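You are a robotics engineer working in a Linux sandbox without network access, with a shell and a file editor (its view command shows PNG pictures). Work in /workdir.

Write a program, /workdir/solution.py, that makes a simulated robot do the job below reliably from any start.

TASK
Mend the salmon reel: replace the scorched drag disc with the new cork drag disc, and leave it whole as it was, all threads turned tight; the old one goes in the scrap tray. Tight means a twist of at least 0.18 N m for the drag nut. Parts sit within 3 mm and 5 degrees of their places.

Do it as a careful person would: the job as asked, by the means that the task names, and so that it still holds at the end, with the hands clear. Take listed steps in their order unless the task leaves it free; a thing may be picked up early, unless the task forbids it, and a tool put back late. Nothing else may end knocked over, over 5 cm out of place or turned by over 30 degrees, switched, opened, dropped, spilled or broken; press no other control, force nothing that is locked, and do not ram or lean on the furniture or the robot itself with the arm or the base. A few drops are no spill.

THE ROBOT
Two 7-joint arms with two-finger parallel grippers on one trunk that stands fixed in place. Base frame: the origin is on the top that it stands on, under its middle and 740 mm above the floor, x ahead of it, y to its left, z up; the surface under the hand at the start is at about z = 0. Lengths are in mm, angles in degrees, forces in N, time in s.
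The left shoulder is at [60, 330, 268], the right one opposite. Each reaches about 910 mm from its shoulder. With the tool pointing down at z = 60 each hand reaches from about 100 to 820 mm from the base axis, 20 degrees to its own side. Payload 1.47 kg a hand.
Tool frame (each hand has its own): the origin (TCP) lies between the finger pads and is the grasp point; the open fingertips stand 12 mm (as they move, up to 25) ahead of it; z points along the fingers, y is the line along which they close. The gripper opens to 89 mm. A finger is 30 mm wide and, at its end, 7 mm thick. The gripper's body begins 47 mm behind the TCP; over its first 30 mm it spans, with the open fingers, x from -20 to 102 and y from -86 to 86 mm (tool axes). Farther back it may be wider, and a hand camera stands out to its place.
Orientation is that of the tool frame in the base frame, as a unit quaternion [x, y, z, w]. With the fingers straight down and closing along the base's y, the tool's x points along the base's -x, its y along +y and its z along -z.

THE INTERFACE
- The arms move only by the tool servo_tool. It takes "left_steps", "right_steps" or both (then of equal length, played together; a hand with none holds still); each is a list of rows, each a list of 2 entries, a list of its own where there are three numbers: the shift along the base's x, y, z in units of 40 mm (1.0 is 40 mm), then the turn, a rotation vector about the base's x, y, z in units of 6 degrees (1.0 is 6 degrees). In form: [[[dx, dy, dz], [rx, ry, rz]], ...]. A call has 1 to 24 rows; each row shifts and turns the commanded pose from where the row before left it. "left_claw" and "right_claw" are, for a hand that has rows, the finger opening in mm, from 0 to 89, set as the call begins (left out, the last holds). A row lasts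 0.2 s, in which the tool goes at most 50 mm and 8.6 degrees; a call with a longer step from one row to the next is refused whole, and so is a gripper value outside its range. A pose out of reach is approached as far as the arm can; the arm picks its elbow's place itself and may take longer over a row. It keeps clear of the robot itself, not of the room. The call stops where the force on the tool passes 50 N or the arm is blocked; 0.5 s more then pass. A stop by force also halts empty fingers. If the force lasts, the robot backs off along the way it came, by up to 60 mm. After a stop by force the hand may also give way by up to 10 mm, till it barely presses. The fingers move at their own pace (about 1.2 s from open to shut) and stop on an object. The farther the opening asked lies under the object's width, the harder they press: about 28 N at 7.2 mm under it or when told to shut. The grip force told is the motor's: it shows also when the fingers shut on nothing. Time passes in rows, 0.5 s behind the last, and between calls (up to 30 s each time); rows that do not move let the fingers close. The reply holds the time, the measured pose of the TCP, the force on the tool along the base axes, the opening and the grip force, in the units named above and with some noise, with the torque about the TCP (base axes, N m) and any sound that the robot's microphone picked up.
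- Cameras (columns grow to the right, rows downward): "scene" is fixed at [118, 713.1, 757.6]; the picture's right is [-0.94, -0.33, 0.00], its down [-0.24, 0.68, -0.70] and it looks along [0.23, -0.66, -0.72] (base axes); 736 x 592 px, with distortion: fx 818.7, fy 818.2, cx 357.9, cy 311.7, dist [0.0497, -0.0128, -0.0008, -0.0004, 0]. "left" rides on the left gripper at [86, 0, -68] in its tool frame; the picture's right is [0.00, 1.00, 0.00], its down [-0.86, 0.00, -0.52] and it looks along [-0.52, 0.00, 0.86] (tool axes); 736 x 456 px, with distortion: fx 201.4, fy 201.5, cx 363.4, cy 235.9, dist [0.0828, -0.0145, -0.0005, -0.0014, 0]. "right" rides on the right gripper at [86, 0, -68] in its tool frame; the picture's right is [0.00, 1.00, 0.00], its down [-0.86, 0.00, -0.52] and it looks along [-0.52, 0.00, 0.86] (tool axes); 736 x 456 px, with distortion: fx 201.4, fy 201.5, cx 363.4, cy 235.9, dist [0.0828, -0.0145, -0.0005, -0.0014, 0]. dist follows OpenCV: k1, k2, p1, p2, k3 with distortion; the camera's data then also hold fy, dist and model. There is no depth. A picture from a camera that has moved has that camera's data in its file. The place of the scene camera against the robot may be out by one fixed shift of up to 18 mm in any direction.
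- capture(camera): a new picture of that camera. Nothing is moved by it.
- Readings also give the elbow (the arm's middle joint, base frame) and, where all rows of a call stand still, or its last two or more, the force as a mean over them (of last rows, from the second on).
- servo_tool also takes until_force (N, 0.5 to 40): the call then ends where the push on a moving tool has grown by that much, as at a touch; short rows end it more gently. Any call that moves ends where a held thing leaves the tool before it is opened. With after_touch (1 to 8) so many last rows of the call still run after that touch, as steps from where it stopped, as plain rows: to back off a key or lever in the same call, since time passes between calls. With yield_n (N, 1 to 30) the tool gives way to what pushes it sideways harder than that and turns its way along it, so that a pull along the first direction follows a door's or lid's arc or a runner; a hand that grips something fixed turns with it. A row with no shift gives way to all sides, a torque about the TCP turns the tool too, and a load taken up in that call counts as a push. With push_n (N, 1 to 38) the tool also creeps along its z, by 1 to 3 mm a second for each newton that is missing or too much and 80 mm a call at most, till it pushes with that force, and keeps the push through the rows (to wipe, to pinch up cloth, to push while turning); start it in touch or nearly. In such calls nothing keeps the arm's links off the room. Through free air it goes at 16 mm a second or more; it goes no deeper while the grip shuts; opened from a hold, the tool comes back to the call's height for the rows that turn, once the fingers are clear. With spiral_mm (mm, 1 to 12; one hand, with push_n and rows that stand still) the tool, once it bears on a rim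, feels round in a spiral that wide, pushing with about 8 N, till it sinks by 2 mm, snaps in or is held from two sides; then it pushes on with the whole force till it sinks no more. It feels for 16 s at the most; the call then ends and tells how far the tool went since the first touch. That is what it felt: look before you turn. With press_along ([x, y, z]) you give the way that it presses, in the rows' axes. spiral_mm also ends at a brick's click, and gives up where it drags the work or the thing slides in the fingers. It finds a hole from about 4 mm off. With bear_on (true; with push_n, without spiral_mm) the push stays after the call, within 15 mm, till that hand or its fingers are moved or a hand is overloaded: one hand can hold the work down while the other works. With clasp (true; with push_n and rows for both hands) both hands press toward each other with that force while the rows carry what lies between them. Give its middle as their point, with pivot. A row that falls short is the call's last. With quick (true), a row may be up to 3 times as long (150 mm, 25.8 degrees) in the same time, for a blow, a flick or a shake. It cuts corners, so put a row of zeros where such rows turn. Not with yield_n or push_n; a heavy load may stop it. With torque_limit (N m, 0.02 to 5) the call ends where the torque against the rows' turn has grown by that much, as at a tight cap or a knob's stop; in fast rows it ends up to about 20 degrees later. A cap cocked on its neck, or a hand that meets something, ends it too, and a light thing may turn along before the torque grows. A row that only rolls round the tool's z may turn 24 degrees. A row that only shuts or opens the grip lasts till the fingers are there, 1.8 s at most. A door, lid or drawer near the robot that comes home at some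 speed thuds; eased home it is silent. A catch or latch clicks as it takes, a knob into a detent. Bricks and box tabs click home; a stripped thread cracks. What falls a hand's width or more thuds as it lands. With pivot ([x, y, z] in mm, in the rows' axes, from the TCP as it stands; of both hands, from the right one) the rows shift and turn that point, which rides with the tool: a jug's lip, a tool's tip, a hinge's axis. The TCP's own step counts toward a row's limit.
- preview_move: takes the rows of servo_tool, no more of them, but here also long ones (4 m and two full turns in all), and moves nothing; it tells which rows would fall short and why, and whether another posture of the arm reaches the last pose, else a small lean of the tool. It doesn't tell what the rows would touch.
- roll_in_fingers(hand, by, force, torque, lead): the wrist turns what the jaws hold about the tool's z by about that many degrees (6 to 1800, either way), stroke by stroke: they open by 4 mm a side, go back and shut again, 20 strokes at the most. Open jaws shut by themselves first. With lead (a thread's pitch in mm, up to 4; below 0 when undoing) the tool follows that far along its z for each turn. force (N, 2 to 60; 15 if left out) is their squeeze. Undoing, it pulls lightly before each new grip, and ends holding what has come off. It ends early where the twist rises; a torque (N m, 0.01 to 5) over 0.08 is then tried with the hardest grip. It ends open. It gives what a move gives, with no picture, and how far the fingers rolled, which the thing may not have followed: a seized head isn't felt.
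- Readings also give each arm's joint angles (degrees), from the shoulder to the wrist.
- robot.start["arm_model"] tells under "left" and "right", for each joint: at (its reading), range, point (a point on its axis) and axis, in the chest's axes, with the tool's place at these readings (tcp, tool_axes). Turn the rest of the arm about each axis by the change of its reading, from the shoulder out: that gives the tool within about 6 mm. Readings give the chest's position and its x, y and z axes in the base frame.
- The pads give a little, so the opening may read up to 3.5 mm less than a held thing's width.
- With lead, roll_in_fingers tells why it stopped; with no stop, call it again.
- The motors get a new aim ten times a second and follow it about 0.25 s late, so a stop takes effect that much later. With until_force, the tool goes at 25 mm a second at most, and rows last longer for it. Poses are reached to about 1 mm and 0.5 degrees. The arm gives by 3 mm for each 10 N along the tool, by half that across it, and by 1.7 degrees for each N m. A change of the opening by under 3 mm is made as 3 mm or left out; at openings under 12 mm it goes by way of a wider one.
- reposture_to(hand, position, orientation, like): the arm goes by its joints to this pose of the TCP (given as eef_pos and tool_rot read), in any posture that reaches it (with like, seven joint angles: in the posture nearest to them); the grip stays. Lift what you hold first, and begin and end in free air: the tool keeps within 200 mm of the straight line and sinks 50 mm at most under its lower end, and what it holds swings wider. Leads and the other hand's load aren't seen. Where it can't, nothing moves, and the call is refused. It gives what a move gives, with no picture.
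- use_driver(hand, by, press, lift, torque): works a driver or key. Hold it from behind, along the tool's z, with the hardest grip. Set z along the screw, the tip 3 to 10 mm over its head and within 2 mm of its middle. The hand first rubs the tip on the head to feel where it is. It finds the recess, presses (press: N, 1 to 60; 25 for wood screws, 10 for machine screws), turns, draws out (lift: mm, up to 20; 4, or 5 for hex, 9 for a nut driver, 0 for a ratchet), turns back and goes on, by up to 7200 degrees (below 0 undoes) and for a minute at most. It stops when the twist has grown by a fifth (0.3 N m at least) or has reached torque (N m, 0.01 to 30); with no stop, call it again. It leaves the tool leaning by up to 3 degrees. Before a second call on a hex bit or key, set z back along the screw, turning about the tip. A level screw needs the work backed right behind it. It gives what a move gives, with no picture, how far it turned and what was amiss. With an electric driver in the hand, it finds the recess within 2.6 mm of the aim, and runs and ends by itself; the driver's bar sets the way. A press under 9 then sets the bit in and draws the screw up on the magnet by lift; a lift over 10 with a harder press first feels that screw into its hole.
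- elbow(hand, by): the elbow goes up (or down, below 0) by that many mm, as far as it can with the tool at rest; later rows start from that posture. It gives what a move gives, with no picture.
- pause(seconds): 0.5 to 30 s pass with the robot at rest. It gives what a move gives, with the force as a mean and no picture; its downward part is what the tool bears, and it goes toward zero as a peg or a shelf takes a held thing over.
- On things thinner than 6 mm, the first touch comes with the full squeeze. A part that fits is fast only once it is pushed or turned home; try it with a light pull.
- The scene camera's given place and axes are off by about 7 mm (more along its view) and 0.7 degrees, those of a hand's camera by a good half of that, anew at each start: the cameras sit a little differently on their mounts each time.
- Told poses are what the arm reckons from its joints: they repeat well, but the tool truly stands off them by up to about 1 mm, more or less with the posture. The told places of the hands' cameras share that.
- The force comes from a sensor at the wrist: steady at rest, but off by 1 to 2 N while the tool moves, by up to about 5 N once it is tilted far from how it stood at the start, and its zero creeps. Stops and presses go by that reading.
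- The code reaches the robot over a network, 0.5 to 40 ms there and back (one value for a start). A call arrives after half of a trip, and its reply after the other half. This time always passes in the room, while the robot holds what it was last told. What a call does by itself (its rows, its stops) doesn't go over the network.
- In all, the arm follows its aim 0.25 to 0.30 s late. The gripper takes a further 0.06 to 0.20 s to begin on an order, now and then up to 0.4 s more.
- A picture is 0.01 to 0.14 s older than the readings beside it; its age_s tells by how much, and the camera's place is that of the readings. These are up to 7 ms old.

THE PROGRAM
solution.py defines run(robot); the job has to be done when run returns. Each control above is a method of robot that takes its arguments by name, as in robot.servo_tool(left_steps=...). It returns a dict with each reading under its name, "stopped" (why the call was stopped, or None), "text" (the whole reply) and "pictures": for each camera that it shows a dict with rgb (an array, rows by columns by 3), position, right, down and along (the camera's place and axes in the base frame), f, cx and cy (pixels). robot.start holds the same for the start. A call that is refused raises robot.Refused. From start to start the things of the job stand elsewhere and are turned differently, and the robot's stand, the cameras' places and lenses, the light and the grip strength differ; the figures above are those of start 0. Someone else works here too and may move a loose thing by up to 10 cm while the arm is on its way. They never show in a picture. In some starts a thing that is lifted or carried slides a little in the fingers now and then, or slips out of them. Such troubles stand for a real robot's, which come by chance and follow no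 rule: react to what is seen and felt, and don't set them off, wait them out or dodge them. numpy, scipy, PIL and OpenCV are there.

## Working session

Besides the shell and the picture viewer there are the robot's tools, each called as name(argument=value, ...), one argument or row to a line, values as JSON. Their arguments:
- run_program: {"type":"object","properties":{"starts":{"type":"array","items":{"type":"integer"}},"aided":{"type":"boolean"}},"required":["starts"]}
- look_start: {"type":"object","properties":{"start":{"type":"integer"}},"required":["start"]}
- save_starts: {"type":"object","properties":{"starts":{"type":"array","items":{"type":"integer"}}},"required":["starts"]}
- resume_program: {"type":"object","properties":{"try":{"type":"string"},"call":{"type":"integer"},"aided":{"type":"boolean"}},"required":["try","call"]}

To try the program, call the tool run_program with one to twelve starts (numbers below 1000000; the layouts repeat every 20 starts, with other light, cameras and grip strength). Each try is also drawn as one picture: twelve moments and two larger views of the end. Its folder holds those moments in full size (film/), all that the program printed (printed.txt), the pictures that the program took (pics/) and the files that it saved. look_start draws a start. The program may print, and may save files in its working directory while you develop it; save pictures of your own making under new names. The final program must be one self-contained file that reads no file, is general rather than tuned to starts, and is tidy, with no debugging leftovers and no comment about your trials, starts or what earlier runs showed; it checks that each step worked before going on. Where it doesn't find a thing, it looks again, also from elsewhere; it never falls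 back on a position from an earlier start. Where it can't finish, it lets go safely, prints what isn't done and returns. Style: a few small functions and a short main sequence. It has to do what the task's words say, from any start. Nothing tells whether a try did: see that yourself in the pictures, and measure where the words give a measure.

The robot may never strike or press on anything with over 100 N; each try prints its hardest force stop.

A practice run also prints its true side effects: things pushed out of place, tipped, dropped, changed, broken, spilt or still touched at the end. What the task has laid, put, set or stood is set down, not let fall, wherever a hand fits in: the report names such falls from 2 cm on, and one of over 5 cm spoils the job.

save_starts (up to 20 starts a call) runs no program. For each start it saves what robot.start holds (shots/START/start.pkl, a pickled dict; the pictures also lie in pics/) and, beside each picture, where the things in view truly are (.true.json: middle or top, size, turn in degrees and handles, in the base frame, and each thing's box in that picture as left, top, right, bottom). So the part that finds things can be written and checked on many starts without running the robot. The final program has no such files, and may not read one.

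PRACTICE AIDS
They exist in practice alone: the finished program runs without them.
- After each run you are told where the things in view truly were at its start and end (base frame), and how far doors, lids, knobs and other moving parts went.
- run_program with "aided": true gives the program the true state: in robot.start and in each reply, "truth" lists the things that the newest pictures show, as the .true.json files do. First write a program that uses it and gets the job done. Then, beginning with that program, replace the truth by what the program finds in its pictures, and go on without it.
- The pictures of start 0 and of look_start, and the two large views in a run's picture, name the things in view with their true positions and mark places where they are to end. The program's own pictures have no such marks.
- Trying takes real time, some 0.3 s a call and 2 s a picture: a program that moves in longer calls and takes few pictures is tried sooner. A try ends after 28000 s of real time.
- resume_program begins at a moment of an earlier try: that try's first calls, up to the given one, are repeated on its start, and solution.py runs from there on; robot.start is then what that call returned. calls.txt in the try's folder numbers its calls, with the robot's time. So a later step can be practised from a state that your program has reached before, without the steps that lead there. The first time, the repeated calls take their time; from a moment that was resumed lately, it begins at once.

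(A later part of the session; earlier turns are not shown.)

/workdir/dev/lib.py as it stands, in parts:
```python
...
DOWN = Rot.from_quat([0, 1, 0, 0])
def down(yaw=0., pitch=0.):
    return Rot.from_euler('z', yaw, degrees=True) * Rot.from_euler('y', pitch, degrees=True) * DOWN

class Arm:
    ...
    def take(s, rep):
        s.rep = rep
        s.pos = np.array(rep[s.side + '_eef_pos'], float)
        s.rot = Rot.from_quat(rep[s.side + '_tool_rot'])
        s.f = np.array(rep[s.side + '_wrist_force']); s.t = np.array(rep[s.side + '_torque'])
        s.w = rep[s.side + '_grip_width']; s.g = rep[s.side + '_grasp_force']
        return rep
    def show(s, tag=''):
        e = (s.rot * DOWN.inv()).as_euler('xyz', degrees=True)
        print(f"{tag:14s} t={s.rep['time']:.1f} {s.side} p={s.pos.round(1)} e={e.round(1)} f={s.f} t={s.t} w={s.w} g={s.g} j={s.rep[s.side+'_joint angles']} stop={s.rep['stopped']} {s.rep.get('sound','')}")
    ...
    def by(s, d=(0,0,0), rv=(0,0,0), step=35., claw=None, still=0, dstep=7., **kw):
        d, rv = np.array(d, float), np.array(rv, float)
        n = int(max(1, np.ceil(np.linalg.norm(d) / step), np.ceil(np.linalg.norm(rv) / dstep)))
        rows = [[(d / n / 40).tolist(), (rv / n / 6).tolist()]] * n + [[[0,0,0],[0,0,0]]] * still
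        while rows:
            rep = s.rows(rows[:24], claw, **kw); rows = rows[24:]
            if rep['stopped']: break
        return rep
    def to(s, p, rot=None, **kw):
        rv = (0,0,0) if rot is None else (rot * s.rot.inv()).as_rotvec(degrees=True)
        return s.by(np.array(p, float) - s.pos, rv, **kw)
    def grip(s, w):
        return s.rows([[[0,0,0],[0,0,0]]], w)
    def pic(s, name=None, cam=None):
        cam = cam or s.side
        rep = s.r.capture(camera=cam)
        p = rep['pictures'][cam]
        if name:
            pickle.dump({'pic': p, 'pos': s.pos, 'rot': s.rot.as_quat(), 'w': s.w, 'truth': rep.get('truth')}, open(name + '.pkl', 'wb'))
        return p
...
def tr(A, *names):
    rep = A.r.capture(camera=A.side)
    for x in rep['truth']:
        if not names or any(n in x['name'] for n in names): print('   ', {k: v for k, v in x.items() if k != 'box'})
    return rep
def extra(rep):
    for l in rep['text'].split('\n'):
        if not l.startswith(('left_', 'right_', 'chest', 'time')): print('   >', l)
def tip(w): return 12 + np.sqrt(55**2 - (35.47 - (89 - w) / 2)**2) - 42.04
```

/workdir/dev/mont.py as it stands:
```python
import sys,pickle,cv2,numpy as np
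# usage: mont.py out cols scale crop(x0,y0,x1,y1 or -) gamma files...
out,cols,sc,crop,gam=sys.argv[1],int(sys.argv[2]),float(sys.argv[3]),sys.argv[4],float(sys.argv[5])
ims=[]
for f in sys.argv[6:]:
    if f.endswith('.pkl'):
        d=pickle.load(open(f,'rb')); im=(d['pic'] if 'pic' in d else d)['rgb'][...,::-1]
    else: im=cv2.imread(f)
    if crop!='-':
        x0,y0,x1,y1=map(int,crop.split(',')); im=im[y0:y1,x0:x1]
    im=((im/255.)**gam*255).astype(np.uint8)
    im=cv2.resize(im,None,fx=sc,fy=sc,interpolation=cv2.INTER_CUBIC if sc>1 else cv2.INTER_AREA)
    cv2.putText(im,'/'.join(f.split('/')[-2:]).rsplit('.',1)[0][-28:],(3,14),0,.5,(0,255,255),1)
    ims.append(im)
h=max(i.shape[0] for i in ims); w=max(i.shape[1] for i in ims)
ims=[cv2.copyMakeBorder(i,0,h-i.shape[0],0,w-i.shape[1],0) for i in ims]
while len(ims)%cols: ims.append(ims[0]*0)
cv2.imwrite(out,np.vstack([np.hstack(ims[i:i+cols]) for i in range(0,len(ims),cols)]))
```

resume_program(
  try="runs/006_start0",
  call=119,
  aided=true,
)

```text
start 0: the program ran to its end; ended at 184 s after 24 calls; force stops 0; side effects: none; picture: runs/007_start0/film.png
truly, at the start (base frame, mm): cork drag disc middle [279.0, 315.0, 18.0], turned -116.0 degrees; reel spool middle [260.0, 100.0, 64.0], turned -90.0 degrees; thrust collar middle [260.0, 100.0, 84.0], turned -90.0 degrees; drag nut middle [260.0, 100.0, 101.0], turned -90.0 degrees; reel scrap top [330.0, -210.0, 4.0], turned -90.0 degrees; disc rest middle [279.0, 315.0, 7.0], turned -116.0 degrees; reel leaflet middle [493.0, 119.0, 133.0], turned -100.0 degrees; scrap tray middle [330.0, -210.0, 11.0], turned -90.0 degrees
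truly, at the end (base frame, mm): cork drag disc middle [279.0, 315.0, 18.0], turned -116.0 degrees; reel spool middle [290.0, -69.0, 33.0], turned -89.0 degrees; thrust collar middle [180.0, -120.0, 5.0], turned -90.0 degrees; drag nut middle [179.0, -60.0, 12.0], turned 1.0 degrees; disc rest middle [279.0, 315.0, 7.0], turned -116.0 degrees; reel leaflet middle [493.0, 119.0, 133.0], turned -100.0 degrees; scrap tray middle [330.0, -210.0, 11.0], turned -90.0 degrees
01 -0.02] w=28.1 g=27.7 j=[24.9, -20.5, 23.1, 146.9, 9.7, 52.7, -48.9] stop=None 
               t=167.6 right p=[289.5 -69.4  66.4] e=[ -0.2   0.1 -89.9] f=[ 0.3 -0.7 -2. ] t=[ 0.09  0.03 -0.01] w=28.1 g=27.9 j=[23.3, -5.7, 25.9, 153.5, 5.1, 31.9, -45.4] stop=None 
set            t=169.0 right p=[290.3 -69.7  63.3] e=[ -0.2   0.2 -89.9] f=[-0.2 -0.5 -1.1] t=[ 0.06  0.   -0.01] w=28.1 g=28.2 j=[23.1, -4.9, 25.9, 153.5, 4.6, 31.1, -45.1] stop=stopped in row 5 (right hand): the force on the tool changed by as much as was asked; the commanded pose now lies on the row's line, as far along as the tool got 
    {'name': 'reel spool', 'centre': [290.0, -69.0, 33.0], 'size': [112.0, 112.0, 47.0], 'yaw': -89.0, 'tilt': 0, 'foot_top_z': [9.0, 56.0]}
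    {'name': 'reel spool', 'centre': [290.0, -69.0, 33.0], 'size': [112.0, 112.0, 47.0], 'yaw': -89.0, 'tilt': 0, 'foot_top_z': [9.0, 56.0]}
    {'name': 'cork drag disc', 'centre': [279.0, 315.0, 18.0], 'size': [46.0, 46.0, 9.0], 'yaw': -116.0, 'tilt': 0, 'foot_top_z': [13.0, 22.0]}
    {'name': 'reel spool', 'centre': [290.0, -69.0, 33.0], 'size': [112.0, 112.0, 47.0], 'yaw': -89.0, 'tilt': 0, 'foot_top_z': [9.0, 56.0]}
    {'name': 'thrust collar', 'centre': [180.0, -120.0, 5.0], 'size': [22.0, 22.0, 9.0], 'yaw': -90.0, 'tilt': 0, 'foot_top_z': [0.0, 9.0]}
    {'name': 'drag nut', 'centre': [179.0, -60.0, 12.0], 'size': [36.0, 36.0, 23.0], 'yaw': 1.0, 'tilt': 0, 'foot_top_z': [0.0, 23.0]}
    {'name': 'reel scrap', 'top': [330.0, -210.0, 4.0], 'size': [114.0, 84.0], 'yaw': -90.0}
    {'name': 'reel leaflet', 'centre': [493.0, 119.0, 133.0], 'size': [420.0, 193.0, 265.0], 'yaw': -100.0, 'tilt': 0, 'foot_top_z': [0.0, 265.0]}
    {'name': 'disc rest', 'centre': [279.0, 315.0, 7.0], 'size': [70.0, 70.0, 13.0], 'yaw': -116.0, 'tilt': 0, 'foot_top_z': [0.0, 13.0]}
    {'name': 'scrap tray', 'centre': [330.0, -210.0, 11.0], 'size': [120.0, 90.0, 22.0], 'yaw': -90.0, 'tilt': 0, 'foot_top_z': [0.0, 22.0]}
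               t=181.1 right p=[260.4 100.2  75. ] e=[ -0.1  -0.1 -90. ] f=[-0.4 -0.3 -0.5] t=[ 0.04 -0.06  0.  ] w=61.6 g=0.1 j=[32.3, 17.0, 33.2, 126.3, -14.3, 40.3, -14.6] stop=None 
floor          t=184.2 right p=[260.4 100.2  53.9] e=[ -0.2  -0.  -90.2] f=[-0.5 -1.8  0.9] t=[ 0.15 -0.06 -0.02] w=61.6 g=0.0 j=[33.4, 19.9, 31.6, 126.8, -17.0, 37.3, -12.7] stop=stopped in row 13 (right hand): the force on the tool changed by as much as was asked; the commanded pose now lies on the row's line, as far along as the tool got
```

```bash
cd /workdir; r=$(ls -d runs/* | tail -1); echo $r; cat $r/printed.txt | cut -c1-200; tail -3 $r/calls.txt; python3 dev/mont.py dev/a.png 4 1.7 230,100,500,400 0.7 $r/c{0,1,2,3,4,5,6,7}.pkl
```

```text
runs/007_start0
               t=166.0 right p=[290.3 -69.9 164.5] e=[  0.1  -0.2 -90.4] f=[ 0.2 -0.6 -2. ] t=[ 0.08  0.01 -0.02] w=28.1 g=27.7 j=[24.9, -20.5, 23.1, 146.9, 9.7, 52.7, -48.9] stop=None 
               t=167.6 right p=[289.5 -69.4  66.4] e=[ -0.2   0.1 -89.9] f=[ 0.3 -0.7 -2. ] t=[ 0.09  0.03 -0.01] w=28.1 g=27.9 j=[23.3, -5.7, 25.9, 153.5, 5.1, 31.9, -45.4] stop=None 
set            t=169.0 right p=[290.3 -69.7  63.3] e=[ -0.2   0.2 -89.9] f=[-0.2 -0.5 -1.1] t=[ 0.06  0.   -0.01] w=28.1 g=28.2 j=[23.1, -4.9, 25.9, 153.5, 4.6, 31.1, -45.1] stop=stopped in row 5 (rig
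    {'name': 'reel spool', 'centre': [290.0, -69.0, 33.0], 'size': [112.0, 112.0, 47.0], 'yaw': -89.0, 'tilt': 0, 'foot_top_z': [9.0, 56.0]}
    {'name': 'reel spool', 'centre': [290.0, -69.0, 33.0], 'size': [112.0, 112.0, 47.0], 'yaw': -89.0, 'tilt': 0, 'foot_top_z': [9.0, 56.0]}
    {'name': 'cork drag disc', 'centre': [279.0, 315.0, 18.0], 'size': [46.0, 46.0, 9.0], 'yaw': -116.0, 'tilt': 0, 'foot_top_z': [13.0, 22.0]}
    {'name': 'reel spool', 'centre': [290.0, -69.0, 33.0], 'size': [112.0, 112.0, 47.0], 'yaw': -89.0, 'tilt': 0, 'foot_top_z': [9.0, 56.0]}
    {'name': 'thrust collar', 'centre': [180.0, -120.0, 5.0], 'size': [22.0, 22.0, 9.0], 'yaw': -90.0, 'tilt': 0, 'foot_top_z': [0.0, 9.0]}
    {'name': 'drag nut', 'centre': [179.0, -60.0, 12.0], 'size': [36.0, 36.0, 23.0], 'yaw': 1.0, 'tilt': 0, 'foot_top_z': [0.0, 23.0]}
    {'name': 'reel scrap', 'top': [330.0, -210.0, 4.0], 'size': [114.0, 84.0], 'yaw': -90.0}
    {'name': 'reel leaflet', 'centre': [493.0, 119.0, 133.0], 'size': [420.0, 193.0, 265.0], 'yaw': -100.0, 'tilt': 0, 'foot_top_z': [0.0, 265.0]}
    {'name': 'disc rest', 'centre': [279.0, 315.0, 7.0], 'size': [70.0, 70.0, 13.0], 'yaw': -116.0, 'tilt': 0, 'foot_top_z': [0.0, 13.0]}
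    {'name': 'scrap tray', 'centre': [330.0, -210.0, 11.0], 'size': [120.0, 90.0, 22.0], 'yaw': -90.0, 'tilt': 0, 'foot_top_z': [0.0, 22.0]}
               t=181.1 right p=[260.4 100.2  75. ] e=[ -0.1  -0.1 -90. ] f=[-0.4 -0.3 -0.5] t=[ 0.04 -0.06  0.  ] w=61.6 g=0.1 j=[32.3, 17.0, 33.2, 126.3, -14.3, 40.3, -14.6] stop=None 
floor          t=184.2 right p=[260.4 100.2  53.9] e=[ -0.2  -0.  -90.2] f=[-0.5 -1.8  0.9] t=[ 0.15 -0.06 -0.02] w=61.6 g=0.0 j=[33.4, 19.9, 31.6, 126.8, -17.0, 37.3, -12.7] stop=stopped in row 13 (r
141 181.1 s capture
142 184.2 s servo_tool
143 184.2 s capture
```

View /workdir/dev/a.png

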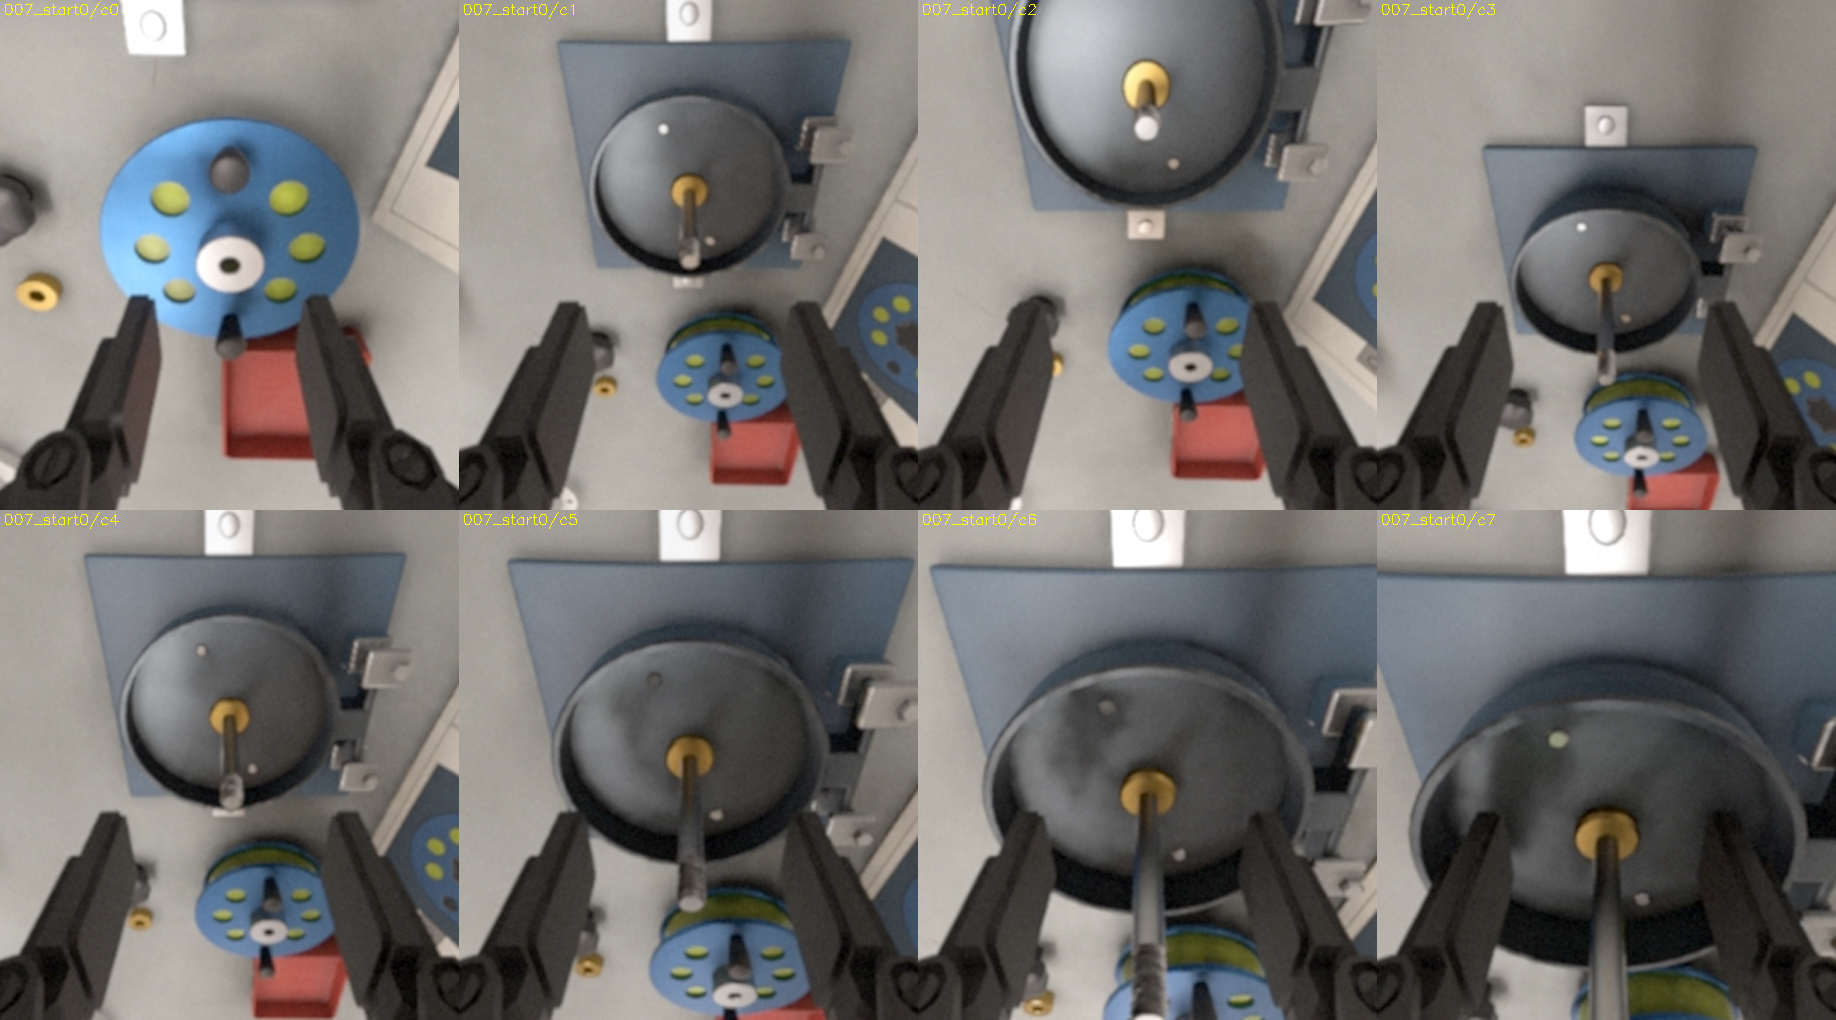

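```bash
cd /workdir; cat > dev/e1.py <<'EOF'
def run(robot):
    L, R = Arm(robot, 'left'), Arm(robot, 'right')
    n = [290, -69.5]
    R.by((0,0,100), step=10, until_force=10); R.show()
    R.to([*n, 160], down(-90), claw=45)
    R.to([*n, 64], down(-90), still=2); R.show()
    R.grip(15); R.by(still=4); R.show('grip')
    R.by((0,0,20), step=3, still=4); R.show('lift'); tr(R, 'spool', 'scorch')
    R.by((0,0,160), step=20, still=4); R.show('lift'); tr(R, 'spool', 'scorch')
    R.by(rv=(0,0,-90), dstep=15); R.show()
    L.to([250, 500, 300], down(-90)); L.show()
    L.to([230, 200, 260], down(-90)); L.show()
    rot = Rot.from_euler('z', -90, degrees=True) * Rot.from_euler('y', -80, degrees=True) * DOWN
    L.to([260, 90, 140], rot, step=20); L.show(); L.pic('d0'); tr(L, 'spool', 'scorch')
    L.by((0,-20,-0), rv=(-25,0,0), step=20); L.show(); L.pic('d1'); tr(L, 'spool', 'scorch')
    L.pic('d2', 'scene')
    R.take(robot.pause(seconds=30)); R.show('pause'); extra(R.rep); L.pic('d3'); tr(L, 'spool', 'scorch')
EOF
cat dev/lib.py dev/e1.py > solution.py
```

```text
(no output)
```

resume_program(
  try="runs/007_start0",
  call=143,
  aided=true,
)

```text
start 0: the program ran to its end; ended at 245 s after 22 calls; force stops 0; side effects: reel spool is still touched; picture: runs/008_start0/film.png
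truly, at the start (base frame, mm): cork drag disc middle [279.0, 315.0, 18.0], turned -116.0 degrees; reel spool middle [260.0, 100.0, 64.0], turned -90.0 degrees; thrust collar middle [260.0, 100.0, 84.0], turned -90.0 degrees; drag nut middle [260.0, 100.0, 101.0], turned -90.0 degrees; reel scrap top [330.0, -210.0, 4.0], turned -90.0 degrees; disc rest middle [279.0, 315.0, 7.0], turned -116.0 degrees; reel leaflet middle [493.0, 119.0, 133.0], turned -100.0 degrees; scrap tray middle [330.0, -210.0, 11.0], turned -90.0 degrees
truly, at the end (base frame, mm): cork drag disc middle [279.0, 315.0, 18.0], turned -116.0 degrees; reel spool middle [290.0, -69.0, 212.0], turned -179.0 degrees; thrust collar middle [180.0, -120.0, 5.0], turned -90.0 degrees; drag nut middle [179.0, -60.0, 12.0], turned 1.0 degrees; scorched drag disc middle [290.0, -69.0, 184.0], turned -179.0 degrees; reel scrap top [330.0, -210.0, 4.0], turned -90.0 degrees; reel leaflet middle [493.0, 119.0, 133.0], turned -100.0 degrees; disc rest middle [279.0, 315.0, 7.0], turned -116.0 degrees; scrap tray middle [330.0, -210.0, 11.0], turned -90.0 degrees
6, -46.6] stop=None 
    {'name': 'reel spool', 'centre': [290.0, -70.0, 52.0], 'size': [112.0, 112.0, 47.0], 'yaw': -89.0, 'tilt': 0, 'foot_top_z': [29.0, 76.0]}
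lift           t=200.7 right p=[290.  -68.7 243.6] e=[ -0.1  -0.1 -90. ] f=[-0.1 -0.7 -2.4] t=[ 0.1  -0.03 -0.01] w=28.1 g=28.0 j=[24.3, -26.2, 21.2, 137.7, 10.0, 67.3, -50.4] stop=None 
    {'name': 'reel spool', 'centre': [290.0, -69.0, 212.0], 'size': [112.0, 112.0, 47.0], 'yaw': -89.0, 'tilt': 0, 'foot_top_z': [188.0, 236.0]}
               t=202.5 right p=[290.4 -68.3 243.8] e=[   0.2   -0.2 -179.9] f=[-0.1 -0.3 -2.6] t=[0.06 0.   0.  ] w=28.1 g=28.0 j=[5.7, -30.6, 36.7, 136.8, 18.9, 69.9, 31.5] stop=None 
               t=206.5 left p=[250.4 499.9 299.7] e=[  0.    0.  -89.8] f=[ 0.  -0.1 -0.4] t=[0.   0.   0.01] w=88.8 g=0.1 j=[-48.7, -45.2, 4.8, 142.1, 3.4, 83.1, 44.4] stop=None 
               t=208.9 left p=[228.3 200.3 260.1] e=[  0.1   0.2 -90.2] f=[-0.2  0.1 -0.5] t=[-0.03 -0.04 -0.01] w=88.8 g=0.1 j=[-30.4, -79.3, 36.4, 149.4, 36.7, 103.9, 77.5] stop=None 
               t=213.3 left p=[260.   89.5 140.4] e=[ -0.8 -80.7 -89.4] f=[ 3.9 -1.3  1.2] t=[ 0.19  0.07 -0.59] w=88.8 g=0.2 j=[66.8, -91.7, -132.0, 174.9, -58.8, 28.0, 104.2] stop=None 
    {'name': 'reel spool', 'centre': [290.0, -69.0, 212.0], 'size': [112.0, 112.0, 47.0], 'yaw': -179.0, 'tilt': 0, 'foot_top_z': [188.0, 236.0]}
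    {'name': 'scorched drag disc', 'centre': [290.0, -69.0, 184.0], 'size': [46.0, 46.0, 9.0], 'yaw': -179.0, 'tilt': 0, 'foot_top_z': [180.0, 189.0]}
               t=214.3 left p=[260.2  84.5 140.9] e=[ -4.2 -86.9 -85.8] f=[ 4.5 -1.6  1.2] t=[ 0.18  0.01 -0.7 ] w=88.8 g=0.0 j=[65.5, -96.0, -138.2, 173.0, -56.1, 29.4, 97.2] stop=None 
    {'name': 'reel spool', 'centre': [290.0, -69.0, 212.0], 'size': [112.0, 112.0, 47.0], 'yaw': -179.0, 'tilt': 0, 'foot_top_z': [188.0, 236.0]}
    {'name': 'scorched drag disc', 'centre': [290.0, -69.0, 184.0], 'size': [46.0, 46.0, 9.0], 'yaw': -179.0, 'tilt': 0, 'foot_top_z': [180.0, 189.0]}
pause          t=244.9 right p=[290.6 -68.4 244. ] e=[   0.1   -0.2 -179.9] f=[ 0.  -0.6 -2.3] t=[ 0.09 -0.01  0.  ] w=28.1 g=27.5 j=[5.8, -30.6, 36.6, 136.9, 18.9, 69.8, 31.5] stop=None 
    {'name': 'reel spool', 'centre': [290.0, -69.0, 212.0], 'size': [112.0, 112.0, 47.0], 'yaw': -179.0, 'tilt': 0, 'foot_top_z': [188.0, 236.0]}
    {'name': 'scorched drag disc', 'centre': [290.0, -69.0, 184.0], 'size': [46.0, 46.0, 9.0], 'yaw': -179.0, 'tilt': 0, 'foot_top_z': [180.0, 189.0]}
```

```bash
cd /workdir; r=$(ls -d runs/* | tail -1); echo $r; cat $r/printed.txt | cut -c1-200; tail -3 $r/calls.txt; python3 dev/mont.py dev/a.png 2 1.1 - 0.7 $r/d{0,1,2,3}.pkl
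```

```text
runs/008_start0
               t=188.8 right p=[259.9 100.3 154. ] e=[ -0.2   0.  -90. ] f=[-0.4 -0.5 -0.4] t=[ 0.07 -0.08 -0.01] w=61.6 g=0.0 j=[29.6, 7.4, 36.4, 122.6, -5.5, 51.6, -20.8] stop=None 
               t=192.0 right p=[289.9 -68.5  64.1] e=[ -0.1  -0.1 -90. ] f=[-0.4 -1.   0.1] t=[ 0.14 -0.07  0.  ] w=44.4 g=0.1 j=[21.6, -5.1, 27.7, 153.4, 4.6, 31.2, -44.7] stop=None 
grip           t=194.9 right p=[289.9 -68.5  64. ] e=[ -0.1  -0.1 -90. ] f=[-0.6 -0.9 -0.2] t=[ 0.13 -0.09 -0.01] w=28.1 g=27.9 j=[21.6, -5.1, 27.7, 153.4, 4.6, 31.2, -44.7] stop=None 
lift           t=197.7 right p=[290.1 -69.2  83.6] e=[ -0.1  -0.1 -90. ] f=[-0.1 -0.4 -2.4] t=[ 0.06 -0.03  0.  ] w=28.1 g=27.8 j=[22.3, -8.9, 27.0, 152.7, 7.0, 35.6, -46.6] stop=None 
    {'name': 'reel spool', 'centre': [290.0, -70.0, 52.0], 'size': [112.0, 112.0, 47.0], 'yaw': -89.0, 'tilt': 0, 'foot_top_z': [29.0, 76.0]}
lift           t=200.7 right p=[290.  -68.7 243.6] e=[ -0.1  -0.1 -90. ] f=[-0.1 -0.7 -2.4] t=[ 0.1  -0.03 -0.01] w=28.1 g=28.0 j=[24.3, -26.2, 21.2, 137.7, 10.0, 67.3, -50.4] stop=None 
    {'name': 'reel spool', 'centre': [290.0, -69.0, 212.0], 'size': [112.0, 112.0, 47.0], 'yaw': -89.0, 'tilt': 0, 'foot_top_z': [188.0, 236.0]}
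               t=202.5 right p=[290.4 -68.3 243.8] e=[   0.2   -0.2 -179.9] f=[-0.1 -0.3 -2.6] t=[0.06 0.   0.  ] w=28.1 g=28.0 j=[5.7, -30.6, 36.7, 136.8, 18.9, 69.9, 31.5] stop=None 
               t=206.5 left p=[250.4 499.9 299.7] e=[  0.    0.  -89.8] f=[ 0.  -0.1 -0.4] t=[0.   0.   0.01] w=88.8 g=0.1 j=[-48.7, -45.2, 4.8, 142.1, 3.4, 83.1, 44.4] stop=None 
               t=208.9 left p=[228.3 200.3 260.1] e=[  0.1   0.2 -90.2] f=[-0.2  0.1 -0.5] t=[-0.03 -0.04 -0.01] w=88.8 g=0.1 j=[-30.4, -79.3, 36.4, 149.4, 36.7, 103.9, 77.5] stop=None 
               t=213.3 left p=[260.   89.5 140.4] e=[ -0.8 -80.7 -89.4] f=[ 3.9 -1.3  1.2] t=[ 0.19  0.07 -0.59] w=88.8 g=0.2 j=[66.8, -91.7, -132.0, 174.9, -58.8, 28.0, 104.2] stop=None 
    {'name': 'reel spool', 'centre': [290.0, -69.0, 212.0], 'size': [112.0, 112.0, 47.0], 'yaw': -179.0, 'tilt': 0, 'foot_top_z': [188.0, 236.0]}
    {'name': 'scorched drag disc', 'centre': [290.0, -69.0, 184.0], 'size': [46.0, 46.0, 9.0], 'yaw': -179.0, 'tilt': 0, 'foot_top_z': [180.0, 189.0]}
               t=214.3 left p=[260.2  84.5 140.9] e=[ -4.2 -86.9 -85.8] f=[ 4.5 -1.6  1.2] t=[ 0.18  0.01 -0.7 ] w=88.8 g=0.0 j=[65.5, -96.0, -138.2, 173.0, -56.1, 29.4, 97.2] stop=None 
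    {'name': 'reel spool', 'centre': [290.0, -69.0, 212.0], 'size': [112.0, 112.0, 47.0], 'yaw': -179.0, 'tilt': 0, 'foot_top_z': [188.0, 236.0]}
    {'name': 'scorched drag disc', 'centre': [290.0, -69.0, 184.0], 'size': [46.0, 46.0, 9.0], 'yaw': -179.0, 'tilt': 0, 'foot_top_z': [180.0, 189.0]}
pause          t=244.9 right p=[290.6 -68.4 244. ] e=[   0.1   -0.2 -179.9] f=[ 0.  -0.6 -2.3] t=[ 0.09 -0.01  0.  ] w=28.1 g=27.5 j=[5.8, -30.6, 36.6, 136.9, 18.9, 69.8, 31.5] stop=None 
    {'name': 'reel spool', 'centre': [290.0, -69.0, 212.0], 'size': [112.0, 112.0, 47.0], 'yaw': -179.0, 'tilt': 0, 'foot_top_z': [188.0, 236.0]}
    {'name': 'scorched drag disc', 'centre': [290.0, -69.0, 184.0], 'size': [46.0, 46.0, 9.0], 'yaw': -179.0, 'tilt': 0, 'foot_top_z': [180.0, 189.0]}
163 244.9 s pause
164 245.0 s capture
165 245.0 s capture
```

View /workdir/dev/a.png

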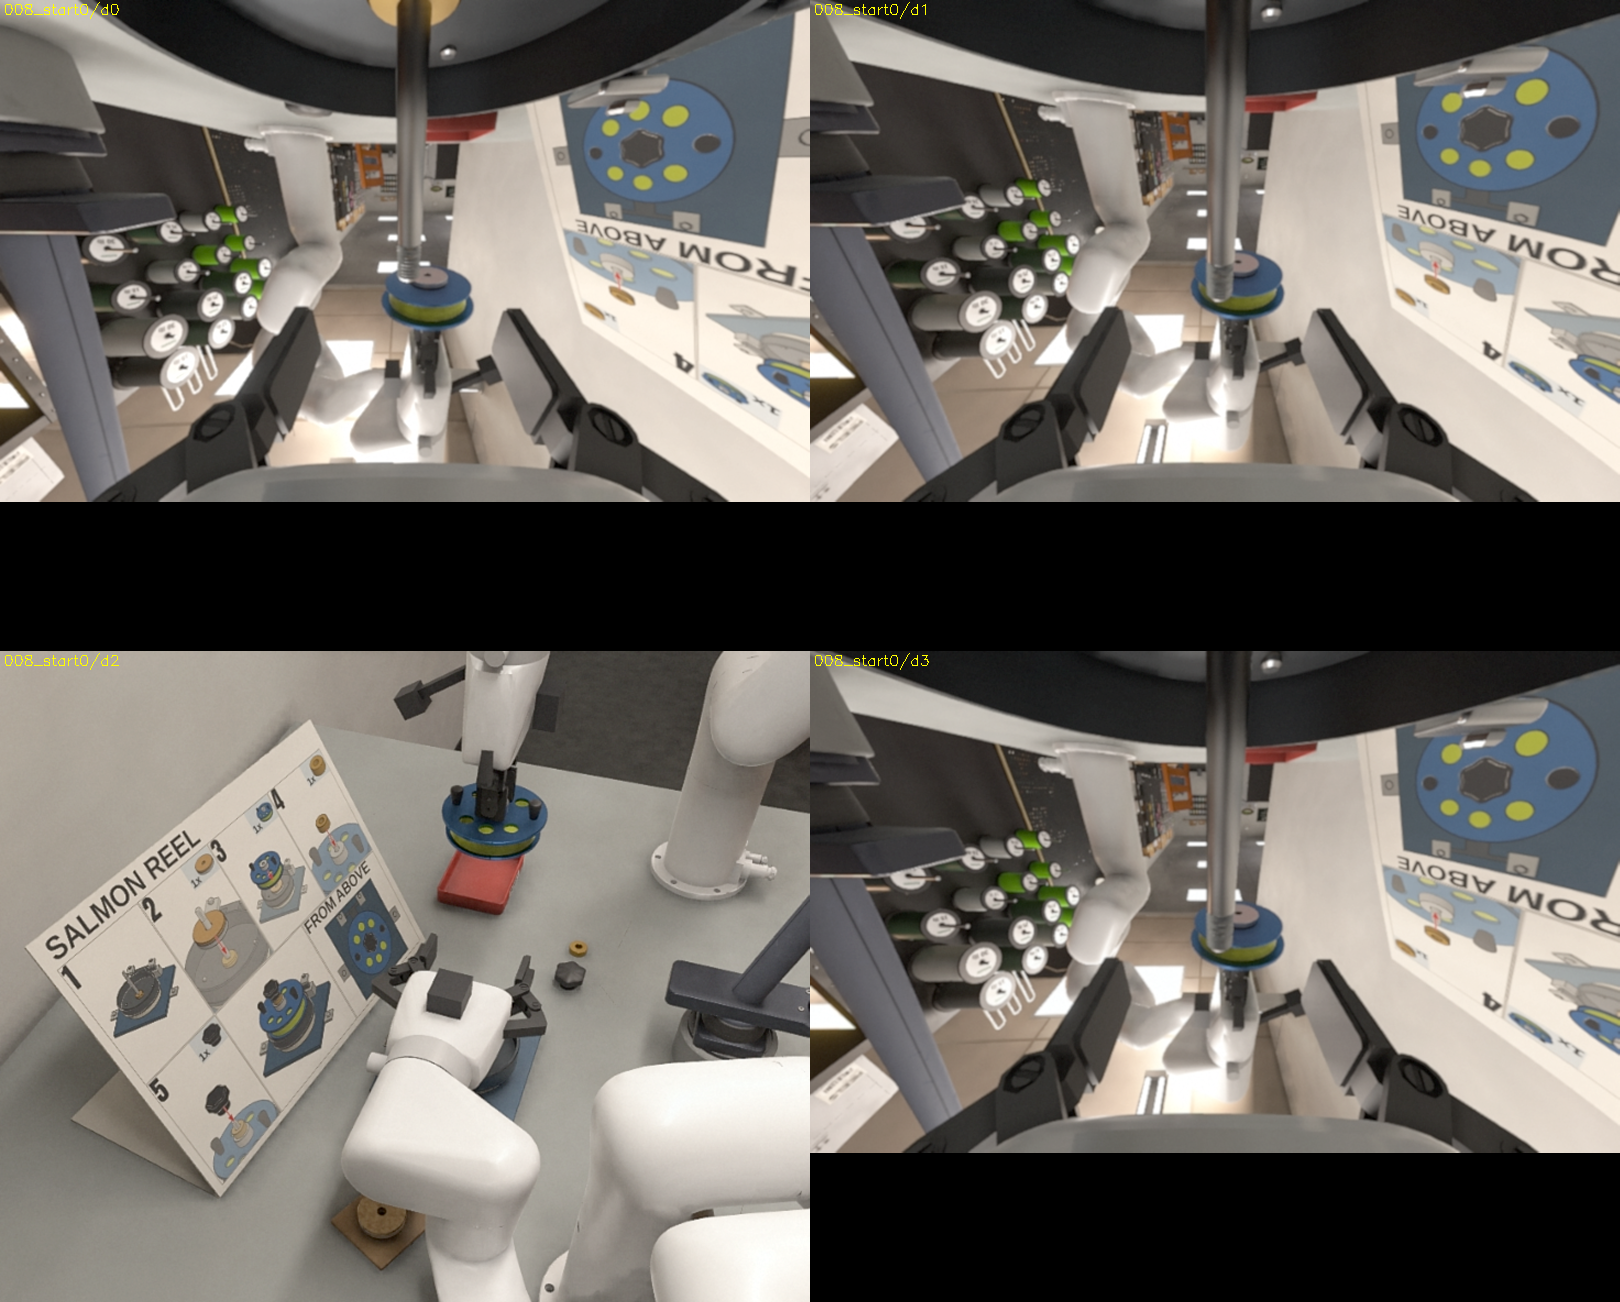

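```bash
cd /workdir; cat >> dev/lib.py <<'EOF'
class Kin:
    def __init__(s, start, side):
        m = start['arm_model'][side]; o = np.array(start['chest position'])
        s.q0 = np.array(m['at']); s.P = np.array(m['point']) + o; s.A = np.array(m['axis']); s.A /= np.linalg.norm(s.A, axis=1)[:, None]
        s.lo, s.hi = np.array(m['range']).T
        s.tcp = np.array(m['tcp']) + o; s.R0 = Rot.from_matrix(np.array(m['tool_axes']).T).as_matrix()
    def fk(s, q):
        R, t = np.eye(3), np.zeros(3); P = []; A = []
        for i, Ri in enumerate(Rot.from_rotvec(s.A * np.radians(q - s.q0)[:, None]).as_matrix()):
            P.append(R @ s.P[i] + t); A.append(R @ s.A[i])
            t = t + R @ (s.P[i] - Ri @ s.P[i]); R = R @ Ri
        return R @ s.tcp + t, R @ s.R0, np.array(P), np.array(A)
    def ik(s, p, rot, q, pull=None, n=80):
        q = np.array(q, float); Rt = rot.as_matrix()
        for it in range(n):
            x, R, P, A = s.fk(q)
            e = np.r_[(p - x) / 250, Rot.from_matrix(Rt @ R.T).as_rotvec()]
            J = np.c_[np.cross(A, x - P) / 250, A].T
            Ji = J.T @ np.linalg.inv(J @ J.T + 1e-3 * np.eye(6))
            d = Ji @ e
            if it < n - 15:
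                u = (2 * q - s.lo - s.hi) / (s.hi - s.lo)
                g = -0.3 * u**7 if pull is None else np.radians(pull - q) * .3
                d += (np.eye(7) - Ji @ J) @ g
            d *= min(1, .3 / (np.abs(d).max() + 1e-9))
            q = np.clip(q + np.degrees(d), s.lo, s.hi)
        return q, np.linalg.norm(e) * 250
def frame(z, x):
    z = np.array(z, float); z /= np.linalg.norm(z); x = np.array(x, float); x -= z * (x @ z); x /= np.linalg.norm(x)
    return Rot.from_matrix(np.c_[x, np.cross(z, x), z])
EOF
cat > dev/k1.py <<'EOF'
exec(open('dev/lib.py').read())
st=pickle.load(open('shots/0/start.pkl','rb'))
K={s:Kin(st,s) for s in('left','right')}
for s in K: print(s,K[s].fk(K[s].q0)[0], K[s].fk(np.zeros(7))[0].round(1), K[s].fk(np.zeros(7))[2].round(1),K[s].fk(np.zeros(7))[3].round(2), K[s].fk(np.zeros(7))[1].round(2))
print(K['left'].fk(np.array([66.8, -91.7, -132.0, 174.9, -58.8, 28.0, 104.2]))[0])
rng=np.random.default_rng(0)
def sols(side,p,rot,n=14):
    k=K[side]; out=[]
    for i in range(n):
        q0=np.array([rng.uniform(-90,90),rng.uniform(-60,40),rng.uniform(-60,60),rng.uniform(80,160),rng.uniform(-160,160),rng.uniform(-60,130),rng.uniform(-150,150)])
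        q,e=k.ik(np.array(p,float),rot,q0)
        if e<1:
            m=np.minimum(q-k.lo,k.hi-q).min(); P=k.fk(q)[2]
            out.append((round(m),q.round().astype(int).tolist(),'elb',P[3].round().tolist(),'wr',P[4].round().tolist()))
    for o in sorted(out,reverse=True)[:4]: print('    ',o)
for X,Z in((250,250),(280,330)):
  for xd in ((1,0,0),(-1,0,0),(0,0,1),(0,0,-1)):
    print('right',X,Z,xd); sols('right',(X,-40,Z),frame((0,1,0),xd))
EOF
python3 dev/k1.py
```

```text
left [442.4 422.9 293.8] [ -41.2  330.1 1150.3] [[  59.8  330.   268.1]
 [  59.8  330.   268.1]
 [  59.8  330.1  561.1]
 [ 112.4  330.   561.1]
 [  34.8  330.   903.5]
 [  34.8  330.   903.5]
 [ -41.2  330.1 1000.5]] [[ 0.  0. -1.]
 [ 0.  1.  0.]
 [-0. -0. -1.]
 [ 0.  1.  0.]
 [-0. -0. -1.]
 [-0.  1.  0.]
 [-0.  0. -1.]] [[-1. -0.  0.]
 [ 0. -1. -0.]
 [ 0. -0.  1.]]
right [385.8 -67.5 365.8] [ -41.3 -330.1 1150.5] [[  59.8 -330.   268.1]
 [  59.8 -330.   268.1]
 [  59.8 -330.   561.1]
 [ 112.3 -330.   561.1]
 [  34.7 -330.   903.6]
 [  34.7 -330.   903.6]
 [ -41.3 -330.  1000.7]] [[ 0.  0.  1.]
 [-0.  1.  0.]
 [-0. -0.  1.]
 [-0.  1. -0.]
 [-0.  0.  1.]
 [-0.  1. -0.]
 [-0.  0.  1.]] [[-1.  0. -0.]
 [-0. -1.  0.]
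 [-0.  0.  1.]]
[260.10367343  89.51527476 140.51758774]
right 250 250 (1, 0, 0)
     (13, [-50, 37, 53, 168, -86, -61, 78], 'elb', [222.0, -457.0, 483.0], 'wr', [234.0, -287.0, 176.0])
     (6, [77, -60, -60, 175, 88, 32, -60], 'elb', [52.0, -575.0, 437.0], 'wr', [212.0, -287.0, 316.0])
     (5, [24, -32, -7, 176, 102, 77, -56], 'elb', [-40.0, -381.0, 544.0], 'wr', [207.0, -287.0, 313.0])
     (5, [12, -32, 4, 176, 104, 83, -55], 'elb', [-50.0, -350.0, 544.0], 'wr', [206.0, -287.0, 312.0])
right 250 250 (-1, 0, 0)
     (18, [-79, 100, 101, 161, 130, -15, 58], 'elb', [168.0, -605.0, 230.0], 'wr', [290.0, -287.0, 315.0])
     (13, [-50, 37, 54, 168, -86, -61, -102], 'elb', [222.0, -458.0, 482.0], 'wr', [234.0, -287.0, 176.0])
     (13, [-57, 43, 58, 168, -89, -54, -103], 'elb', [219.0, -491.0, 462.0], 'wr', [233.0, -287.0, 176.0])
     (6, [77, -59, -60, 175, 88, 33, 120], 'elb', [49.0, -571.0, 442.0], 'wr', [212.0, -287.0, 316.0])
right 250 250 (0, 0, 1)
     (17, [104, -78, -115, 164, -117, -18, 6], 'elb', [175.0, -602.0, 306.0], 'wr', [257.0, -287.0, 174.0])
     (13, [-43, 33, 49, 168, -85, -67, -12], 'elb', [223.0, -429.0, 496.0], 'wr', [234.0, -287.0, 176.0])
     (13, [-55, 42, 57, 168, -88, -55, -13], 'elb', [220.0, -485.0, 466.0], 'wr', [233.0, -287.0, 176.0])
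     (13, [-59, 46, 59, 168, -89, -51, -13], 'elb', [217.0, -502.0, 453.0], 'wr', [233.0, -287.0, 176.0])
right 250 250 (0, 0, -1)
     (23, [103, -86, -108, 158, -145, -14, -140], 'elb', [174.0, -605.0, 273.0], 'wr', [298.0, -287.0, 191.0])
     (23, [103, -86, -108, 158, -146, -14, -140], 'elb', [174.0, -605.0, 273.0], 'wr', [299.0, -287.0, 192.0])
     (23, [103, -86, -108, 158, -146, -14, -140], 'elb', [174.0, -605.0, 273.0], 'wr', [299.0, -287.0, 192.0])
     (8, [-61, 48, 60, 168, -90, -48, 167], 'elb', [215.0, -514.0, 443.0], 'wr', [233.0, -287.0, 176.0])
right 280 330 (1, 0, 0)
     (23, [102, -57, -93, 158, -104, -34, 111], 'elb', [163.0, -562.0, 424.0], 'wr', [307.0, -287.0, 259.0])
     (21, [-76, 34, 86, 160, -92, -55, 105], 'elb', [150.0, -479.0, 509.0], 'wr', [300.0, -287.0, 257.0])
     (13, [72, -61, -45, 168, 83, 33, -39], 'elb', [22.0, -569.0, 441.0], 'wr', [221.0, -287.0, 378.0])
     (13, [64, -55, -39, 168, 87, 42, -40], 'elb', [-6.0, -538.0, 471.0], 'wr', [222.0, -287.0, 379.0])
right 280 330 (-1, 0, 0)
     (22, [102, -48, -93, 159, -98, -42, -73], 'elb', [158.0, -533.0, 463.0], 'wr', [303.0, -287.0, 257.0])
     (13, [44, -45, -24, 168, 93, 59, 140], 'elb', [-51.0, -465.0, 509.0], 'wr', [222.0, -287.0, 379.0])
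     (13, [16, -41, -1, 168, 99, 77, 142], 'elb', [-87.0, -374.0, 523.0], 'wr', [221.0, -287.0, 377.0])
     (12, [10, -41, 4, 169, 100, 81, 142], 'elb', [-92.0, -353.0, 523.0], 'wr', [220.0, -287.0, 377.0])
right 280 330 (0, 0, 1)
     (13, [68, -58, -42, 168, 85, 38, -130], 'elb', [7.0, -553.0, 458.0], 'wr', [222.0, -287.0, 379.0])
     (13, [18, -41, -3, 168, 99, 76, -129], 'elb', [-85.0, -381.0, 523.0], 'wr', [221.0, -287.0, 377.0])
     (12, [3, -42, 10, 169, 102, 85, -127], 'elb', [-98.0, -330.0, 521.0], 'wr', [219.0, -287.0, 376.0])
     (12, [0, -42, 13, 169, 103, 88, -127], 'elb', [-100.0, -318.0, 519.0], 'wr', [219.0, -287.0, 375.0])
right 280 330 (0, 0, -1)
     (29, [-76, 75, 91, 152, -133, -19, -131], 'elb', [177.0, -593.0, 343.0], 'wr', [338.0, -287.0, 281.0])
     (19, [110, -97, -60, 153, 129, -20, -14], 'elb', [201.0, -592.0, 260.0], 'wr', [298.0, -287.0, 404.0])
     (19, [110, -97, -60, 153, 129, -20, -14], 'elb', [201.0, -592.0, 259.0], 'wr', [298.0, -287.0, 404.0])
     (19, [110, -97, -60, 153, 129, -20, -14], 'elb', [201.0, -592.0, 259.0], 'wr', [298.0, -287.0, 404.0])
```

```bash
cd /workdir; cat > dev/e1.py <<'EOF'
def run(robot):
    L, R = Arm(robot, 'left'), Arm(robot, 'right')
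    L.by((0,0,90), step=10); L.show()
    R.by((-20,-60,70), step=20); R.show()
    R.by(still=4); R.show()
    a = np.radians(15)
    rot = frame((0,-np.cos(a),np.sin(a)), (0,0,-1))
    under = R.pos + [0,0,-55.3]
    corner = rot.apply([-15, 0, tip(46)-8])
    goal = under - corner + [0,0,-3]
    print(goal)
    L.to(goal + [0,100,-15], rot, step=15, claw=62); L.show(); L.pic('d0'); 
    L.to(goal + [0,0,-15], rot, step=10); L.show(); L.pic('d1'); tr(L, 'scorch', 'spool')
    L.by((0,0,22), step=2, until_force=3); L.show('touch'); R.show(); L.pic('d2')
    L.by((0,0,-2)); L.grip(30); L.by(still=4); L.show('grip'); R.take(L.rep); R.show(); L.pic('d3')
    for i in range(14):
        rep = L.by((0,0,-1.5), still=3); L.show('pull'); R.take(rep); R.show(); extra(rep)
    L.pic('d4'); tr(L, 'scorch', 'spool')
EOF
cat dev/lib.py dev/e1.py > solution.py
```

```text
(no output)
```

resume_program(
  try="runs/008_start0",
  call=165,
  aided=true,
)

```text
start 0: the program ran to its end; ended at 279 s after 30 calls; force stops 0; side effects: reel disc old is still touched; reel spool is still touched; picture: runs/009_start0/film.png
truly, at the start (base frame, mm): cork drag disc middle [279.0, 315.0, 18.0], turned -116.0 degrees; reel spool middle [260.0, 100.0, 64.0], turned -90.0 degrees; thrust collar middle [260.0, 100.0, 84.0], turned -90.0 degrees; drag nut middle [260.0, 100.0, 101.0], turned -90.0 degrees; reel scrap top [330.0, -210.0, 4.0], turned -90.0 degrees; disc rest middle [279.0, 315.0, 7.0], turned -116.0 degrees; reel leaflet middle [493.0, 119.0, 133.0], turned -100.0 degrees; scrap tray middle [330.0, -210.0, 11.0], turned -90.0 degrees
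truly, at the end (base frame, mm): cork drag disc middle [279.0, 315.0, 18.0], turned -116.0 degrees; reel spool middle [269.0, -128.0, 285.0], turned -179.0 degrees; thrust collar middle [180.0, -120.0, 5.0], turned -90.0 degrees; drag nut middle [179.0, -60.0, 12.0], turned 1.0 degrees; scorched drag disc middle [265.0, -128.0, 257.0], turned -179.0 degrees; reel scrap top [330.0, -210.0, 4.0], turned -90.0 degrees; scrap tray middle [330.0, -210.0, 11.0], turned -90.0 degrees; reel leaflet middle [493.0, 119.0, 133.0], turned -100.0 degrees
locked (forearm on something outside); the commanded pose is now the measured one
pull           t=276.8 left p=[ 250.9 -100.9  229.2] e=[-178.5  -73.8   86.6] f=[ 6.2 -1.9 -0.9] t=[ 0.35 -0.22 -0.87] w=30.0 g=0.5 j=[144.7, -103.7, -120.2, 152.8, -64.5, -33.7, 117.9] stop=None 
               t=276.8 right p=[ 270.  -128.6  315.1] e=[  -0.    -0.2 -179.9] f=[-0.4 -0.2  0.7] t=[ 0.09 -0.02 -0.01] w=28.1 g=28.6 j=[7.6, -42.1, 25.1, 134.4, 16.6, 85.3, 25.2] stop=None 
   > left joints allow a turn about the tool's z of: [320.0, -80.0]
   > the left forearm leant on something, up to 23 N
   > hardest press of base, trunk or arm so far: 58 N
   > stops so far: 6
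pull           t=278.2 left p=[ 250.5 -100.4  229.9] e=[-179.   -73.7   87. ] f=[ 6.6 -2.6 -2.3] t=[ 0.36 -0.19 -0.87] w=30.0 g=1.3 j=[144.5, -103.9, -120.3, 152.8, -64.8, -33.6, 117.9] stop=None 
               t=278.2 right p=[ 270.  -128.4  315.7] e=[  -0.1   -0.2 -179.9] f=[-0.9  0.2  2.2] t=[0.12 0.01 0.  ] w=28.1 g=27.8 j=[7.6, -42.1, 25.0, 134.3, 16.7, 85.4, 25.1] stop=None 
   > left joints allow a turn about the tool's z of: [320.0, -80.0]
   > the left forearm leant on something, up to 46 N
   > hardest press of base, trunk or arm so far: 58 N
   > stops so far: 6
pull           t=279.2 left p=[ 250.2 -100.   229.8] e=[-179.   -73.7   87. ] f=[ 6.1 -1.6  1.9] t=[ 0.26 -0.3  -0.9 ] w=30.0 g=0.0 j=[144.4, -103.9, -120.3, 152.9, -64.8, -33.5, 117.9] stop=stopped in row 3 (left hand): the arm was blocked (forearm on something outside); the commanded pose is now the measured one 
               t=279.2 right p=[ 269.9 -128.5  316.1] e=[  -0.1   -0.3 -179.9] f=[ 0.  -0.1 -2. ] t=[ 0.03 -0.02  0.  ] w=28.1 g=28.1 j=[7.6, -42.1, 24.9, 134.2, 16.7, 85.5, 25.1] stop=stopped in row 3 (left hand): the arm was blocked (forearm on something outside); the commanded pose is now the measured one 
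   > left joints allow a turn about the tool's z of: [320.0, -80.0]
   > the left forearm leant on something, up to 56 N
   > hardest press of base, trunk or arm so far: 58 N
   > stops so far: 7
   > stopped in row 3 (left hand): the arm was blocked (forearm on something outside); the commanded pose is now the measured one
    {'name': 'reel spool', 'centre': [269.0, -128.0, 285.0], 'size': [112.0, 112.0, 47.0], 'yaw': -179.0, 'tilt': 2, 'foot_top_z': [259.0, 310.0]}
    {'name': 'scorched drag disc', 'centre': [265.0, -128.0, 257.0], 'size': [46.0, 46.0, 9.0], 'yaw': -179.0, 'tilt': 2, 'foot_top_z': [251.0, 262.0]}
```

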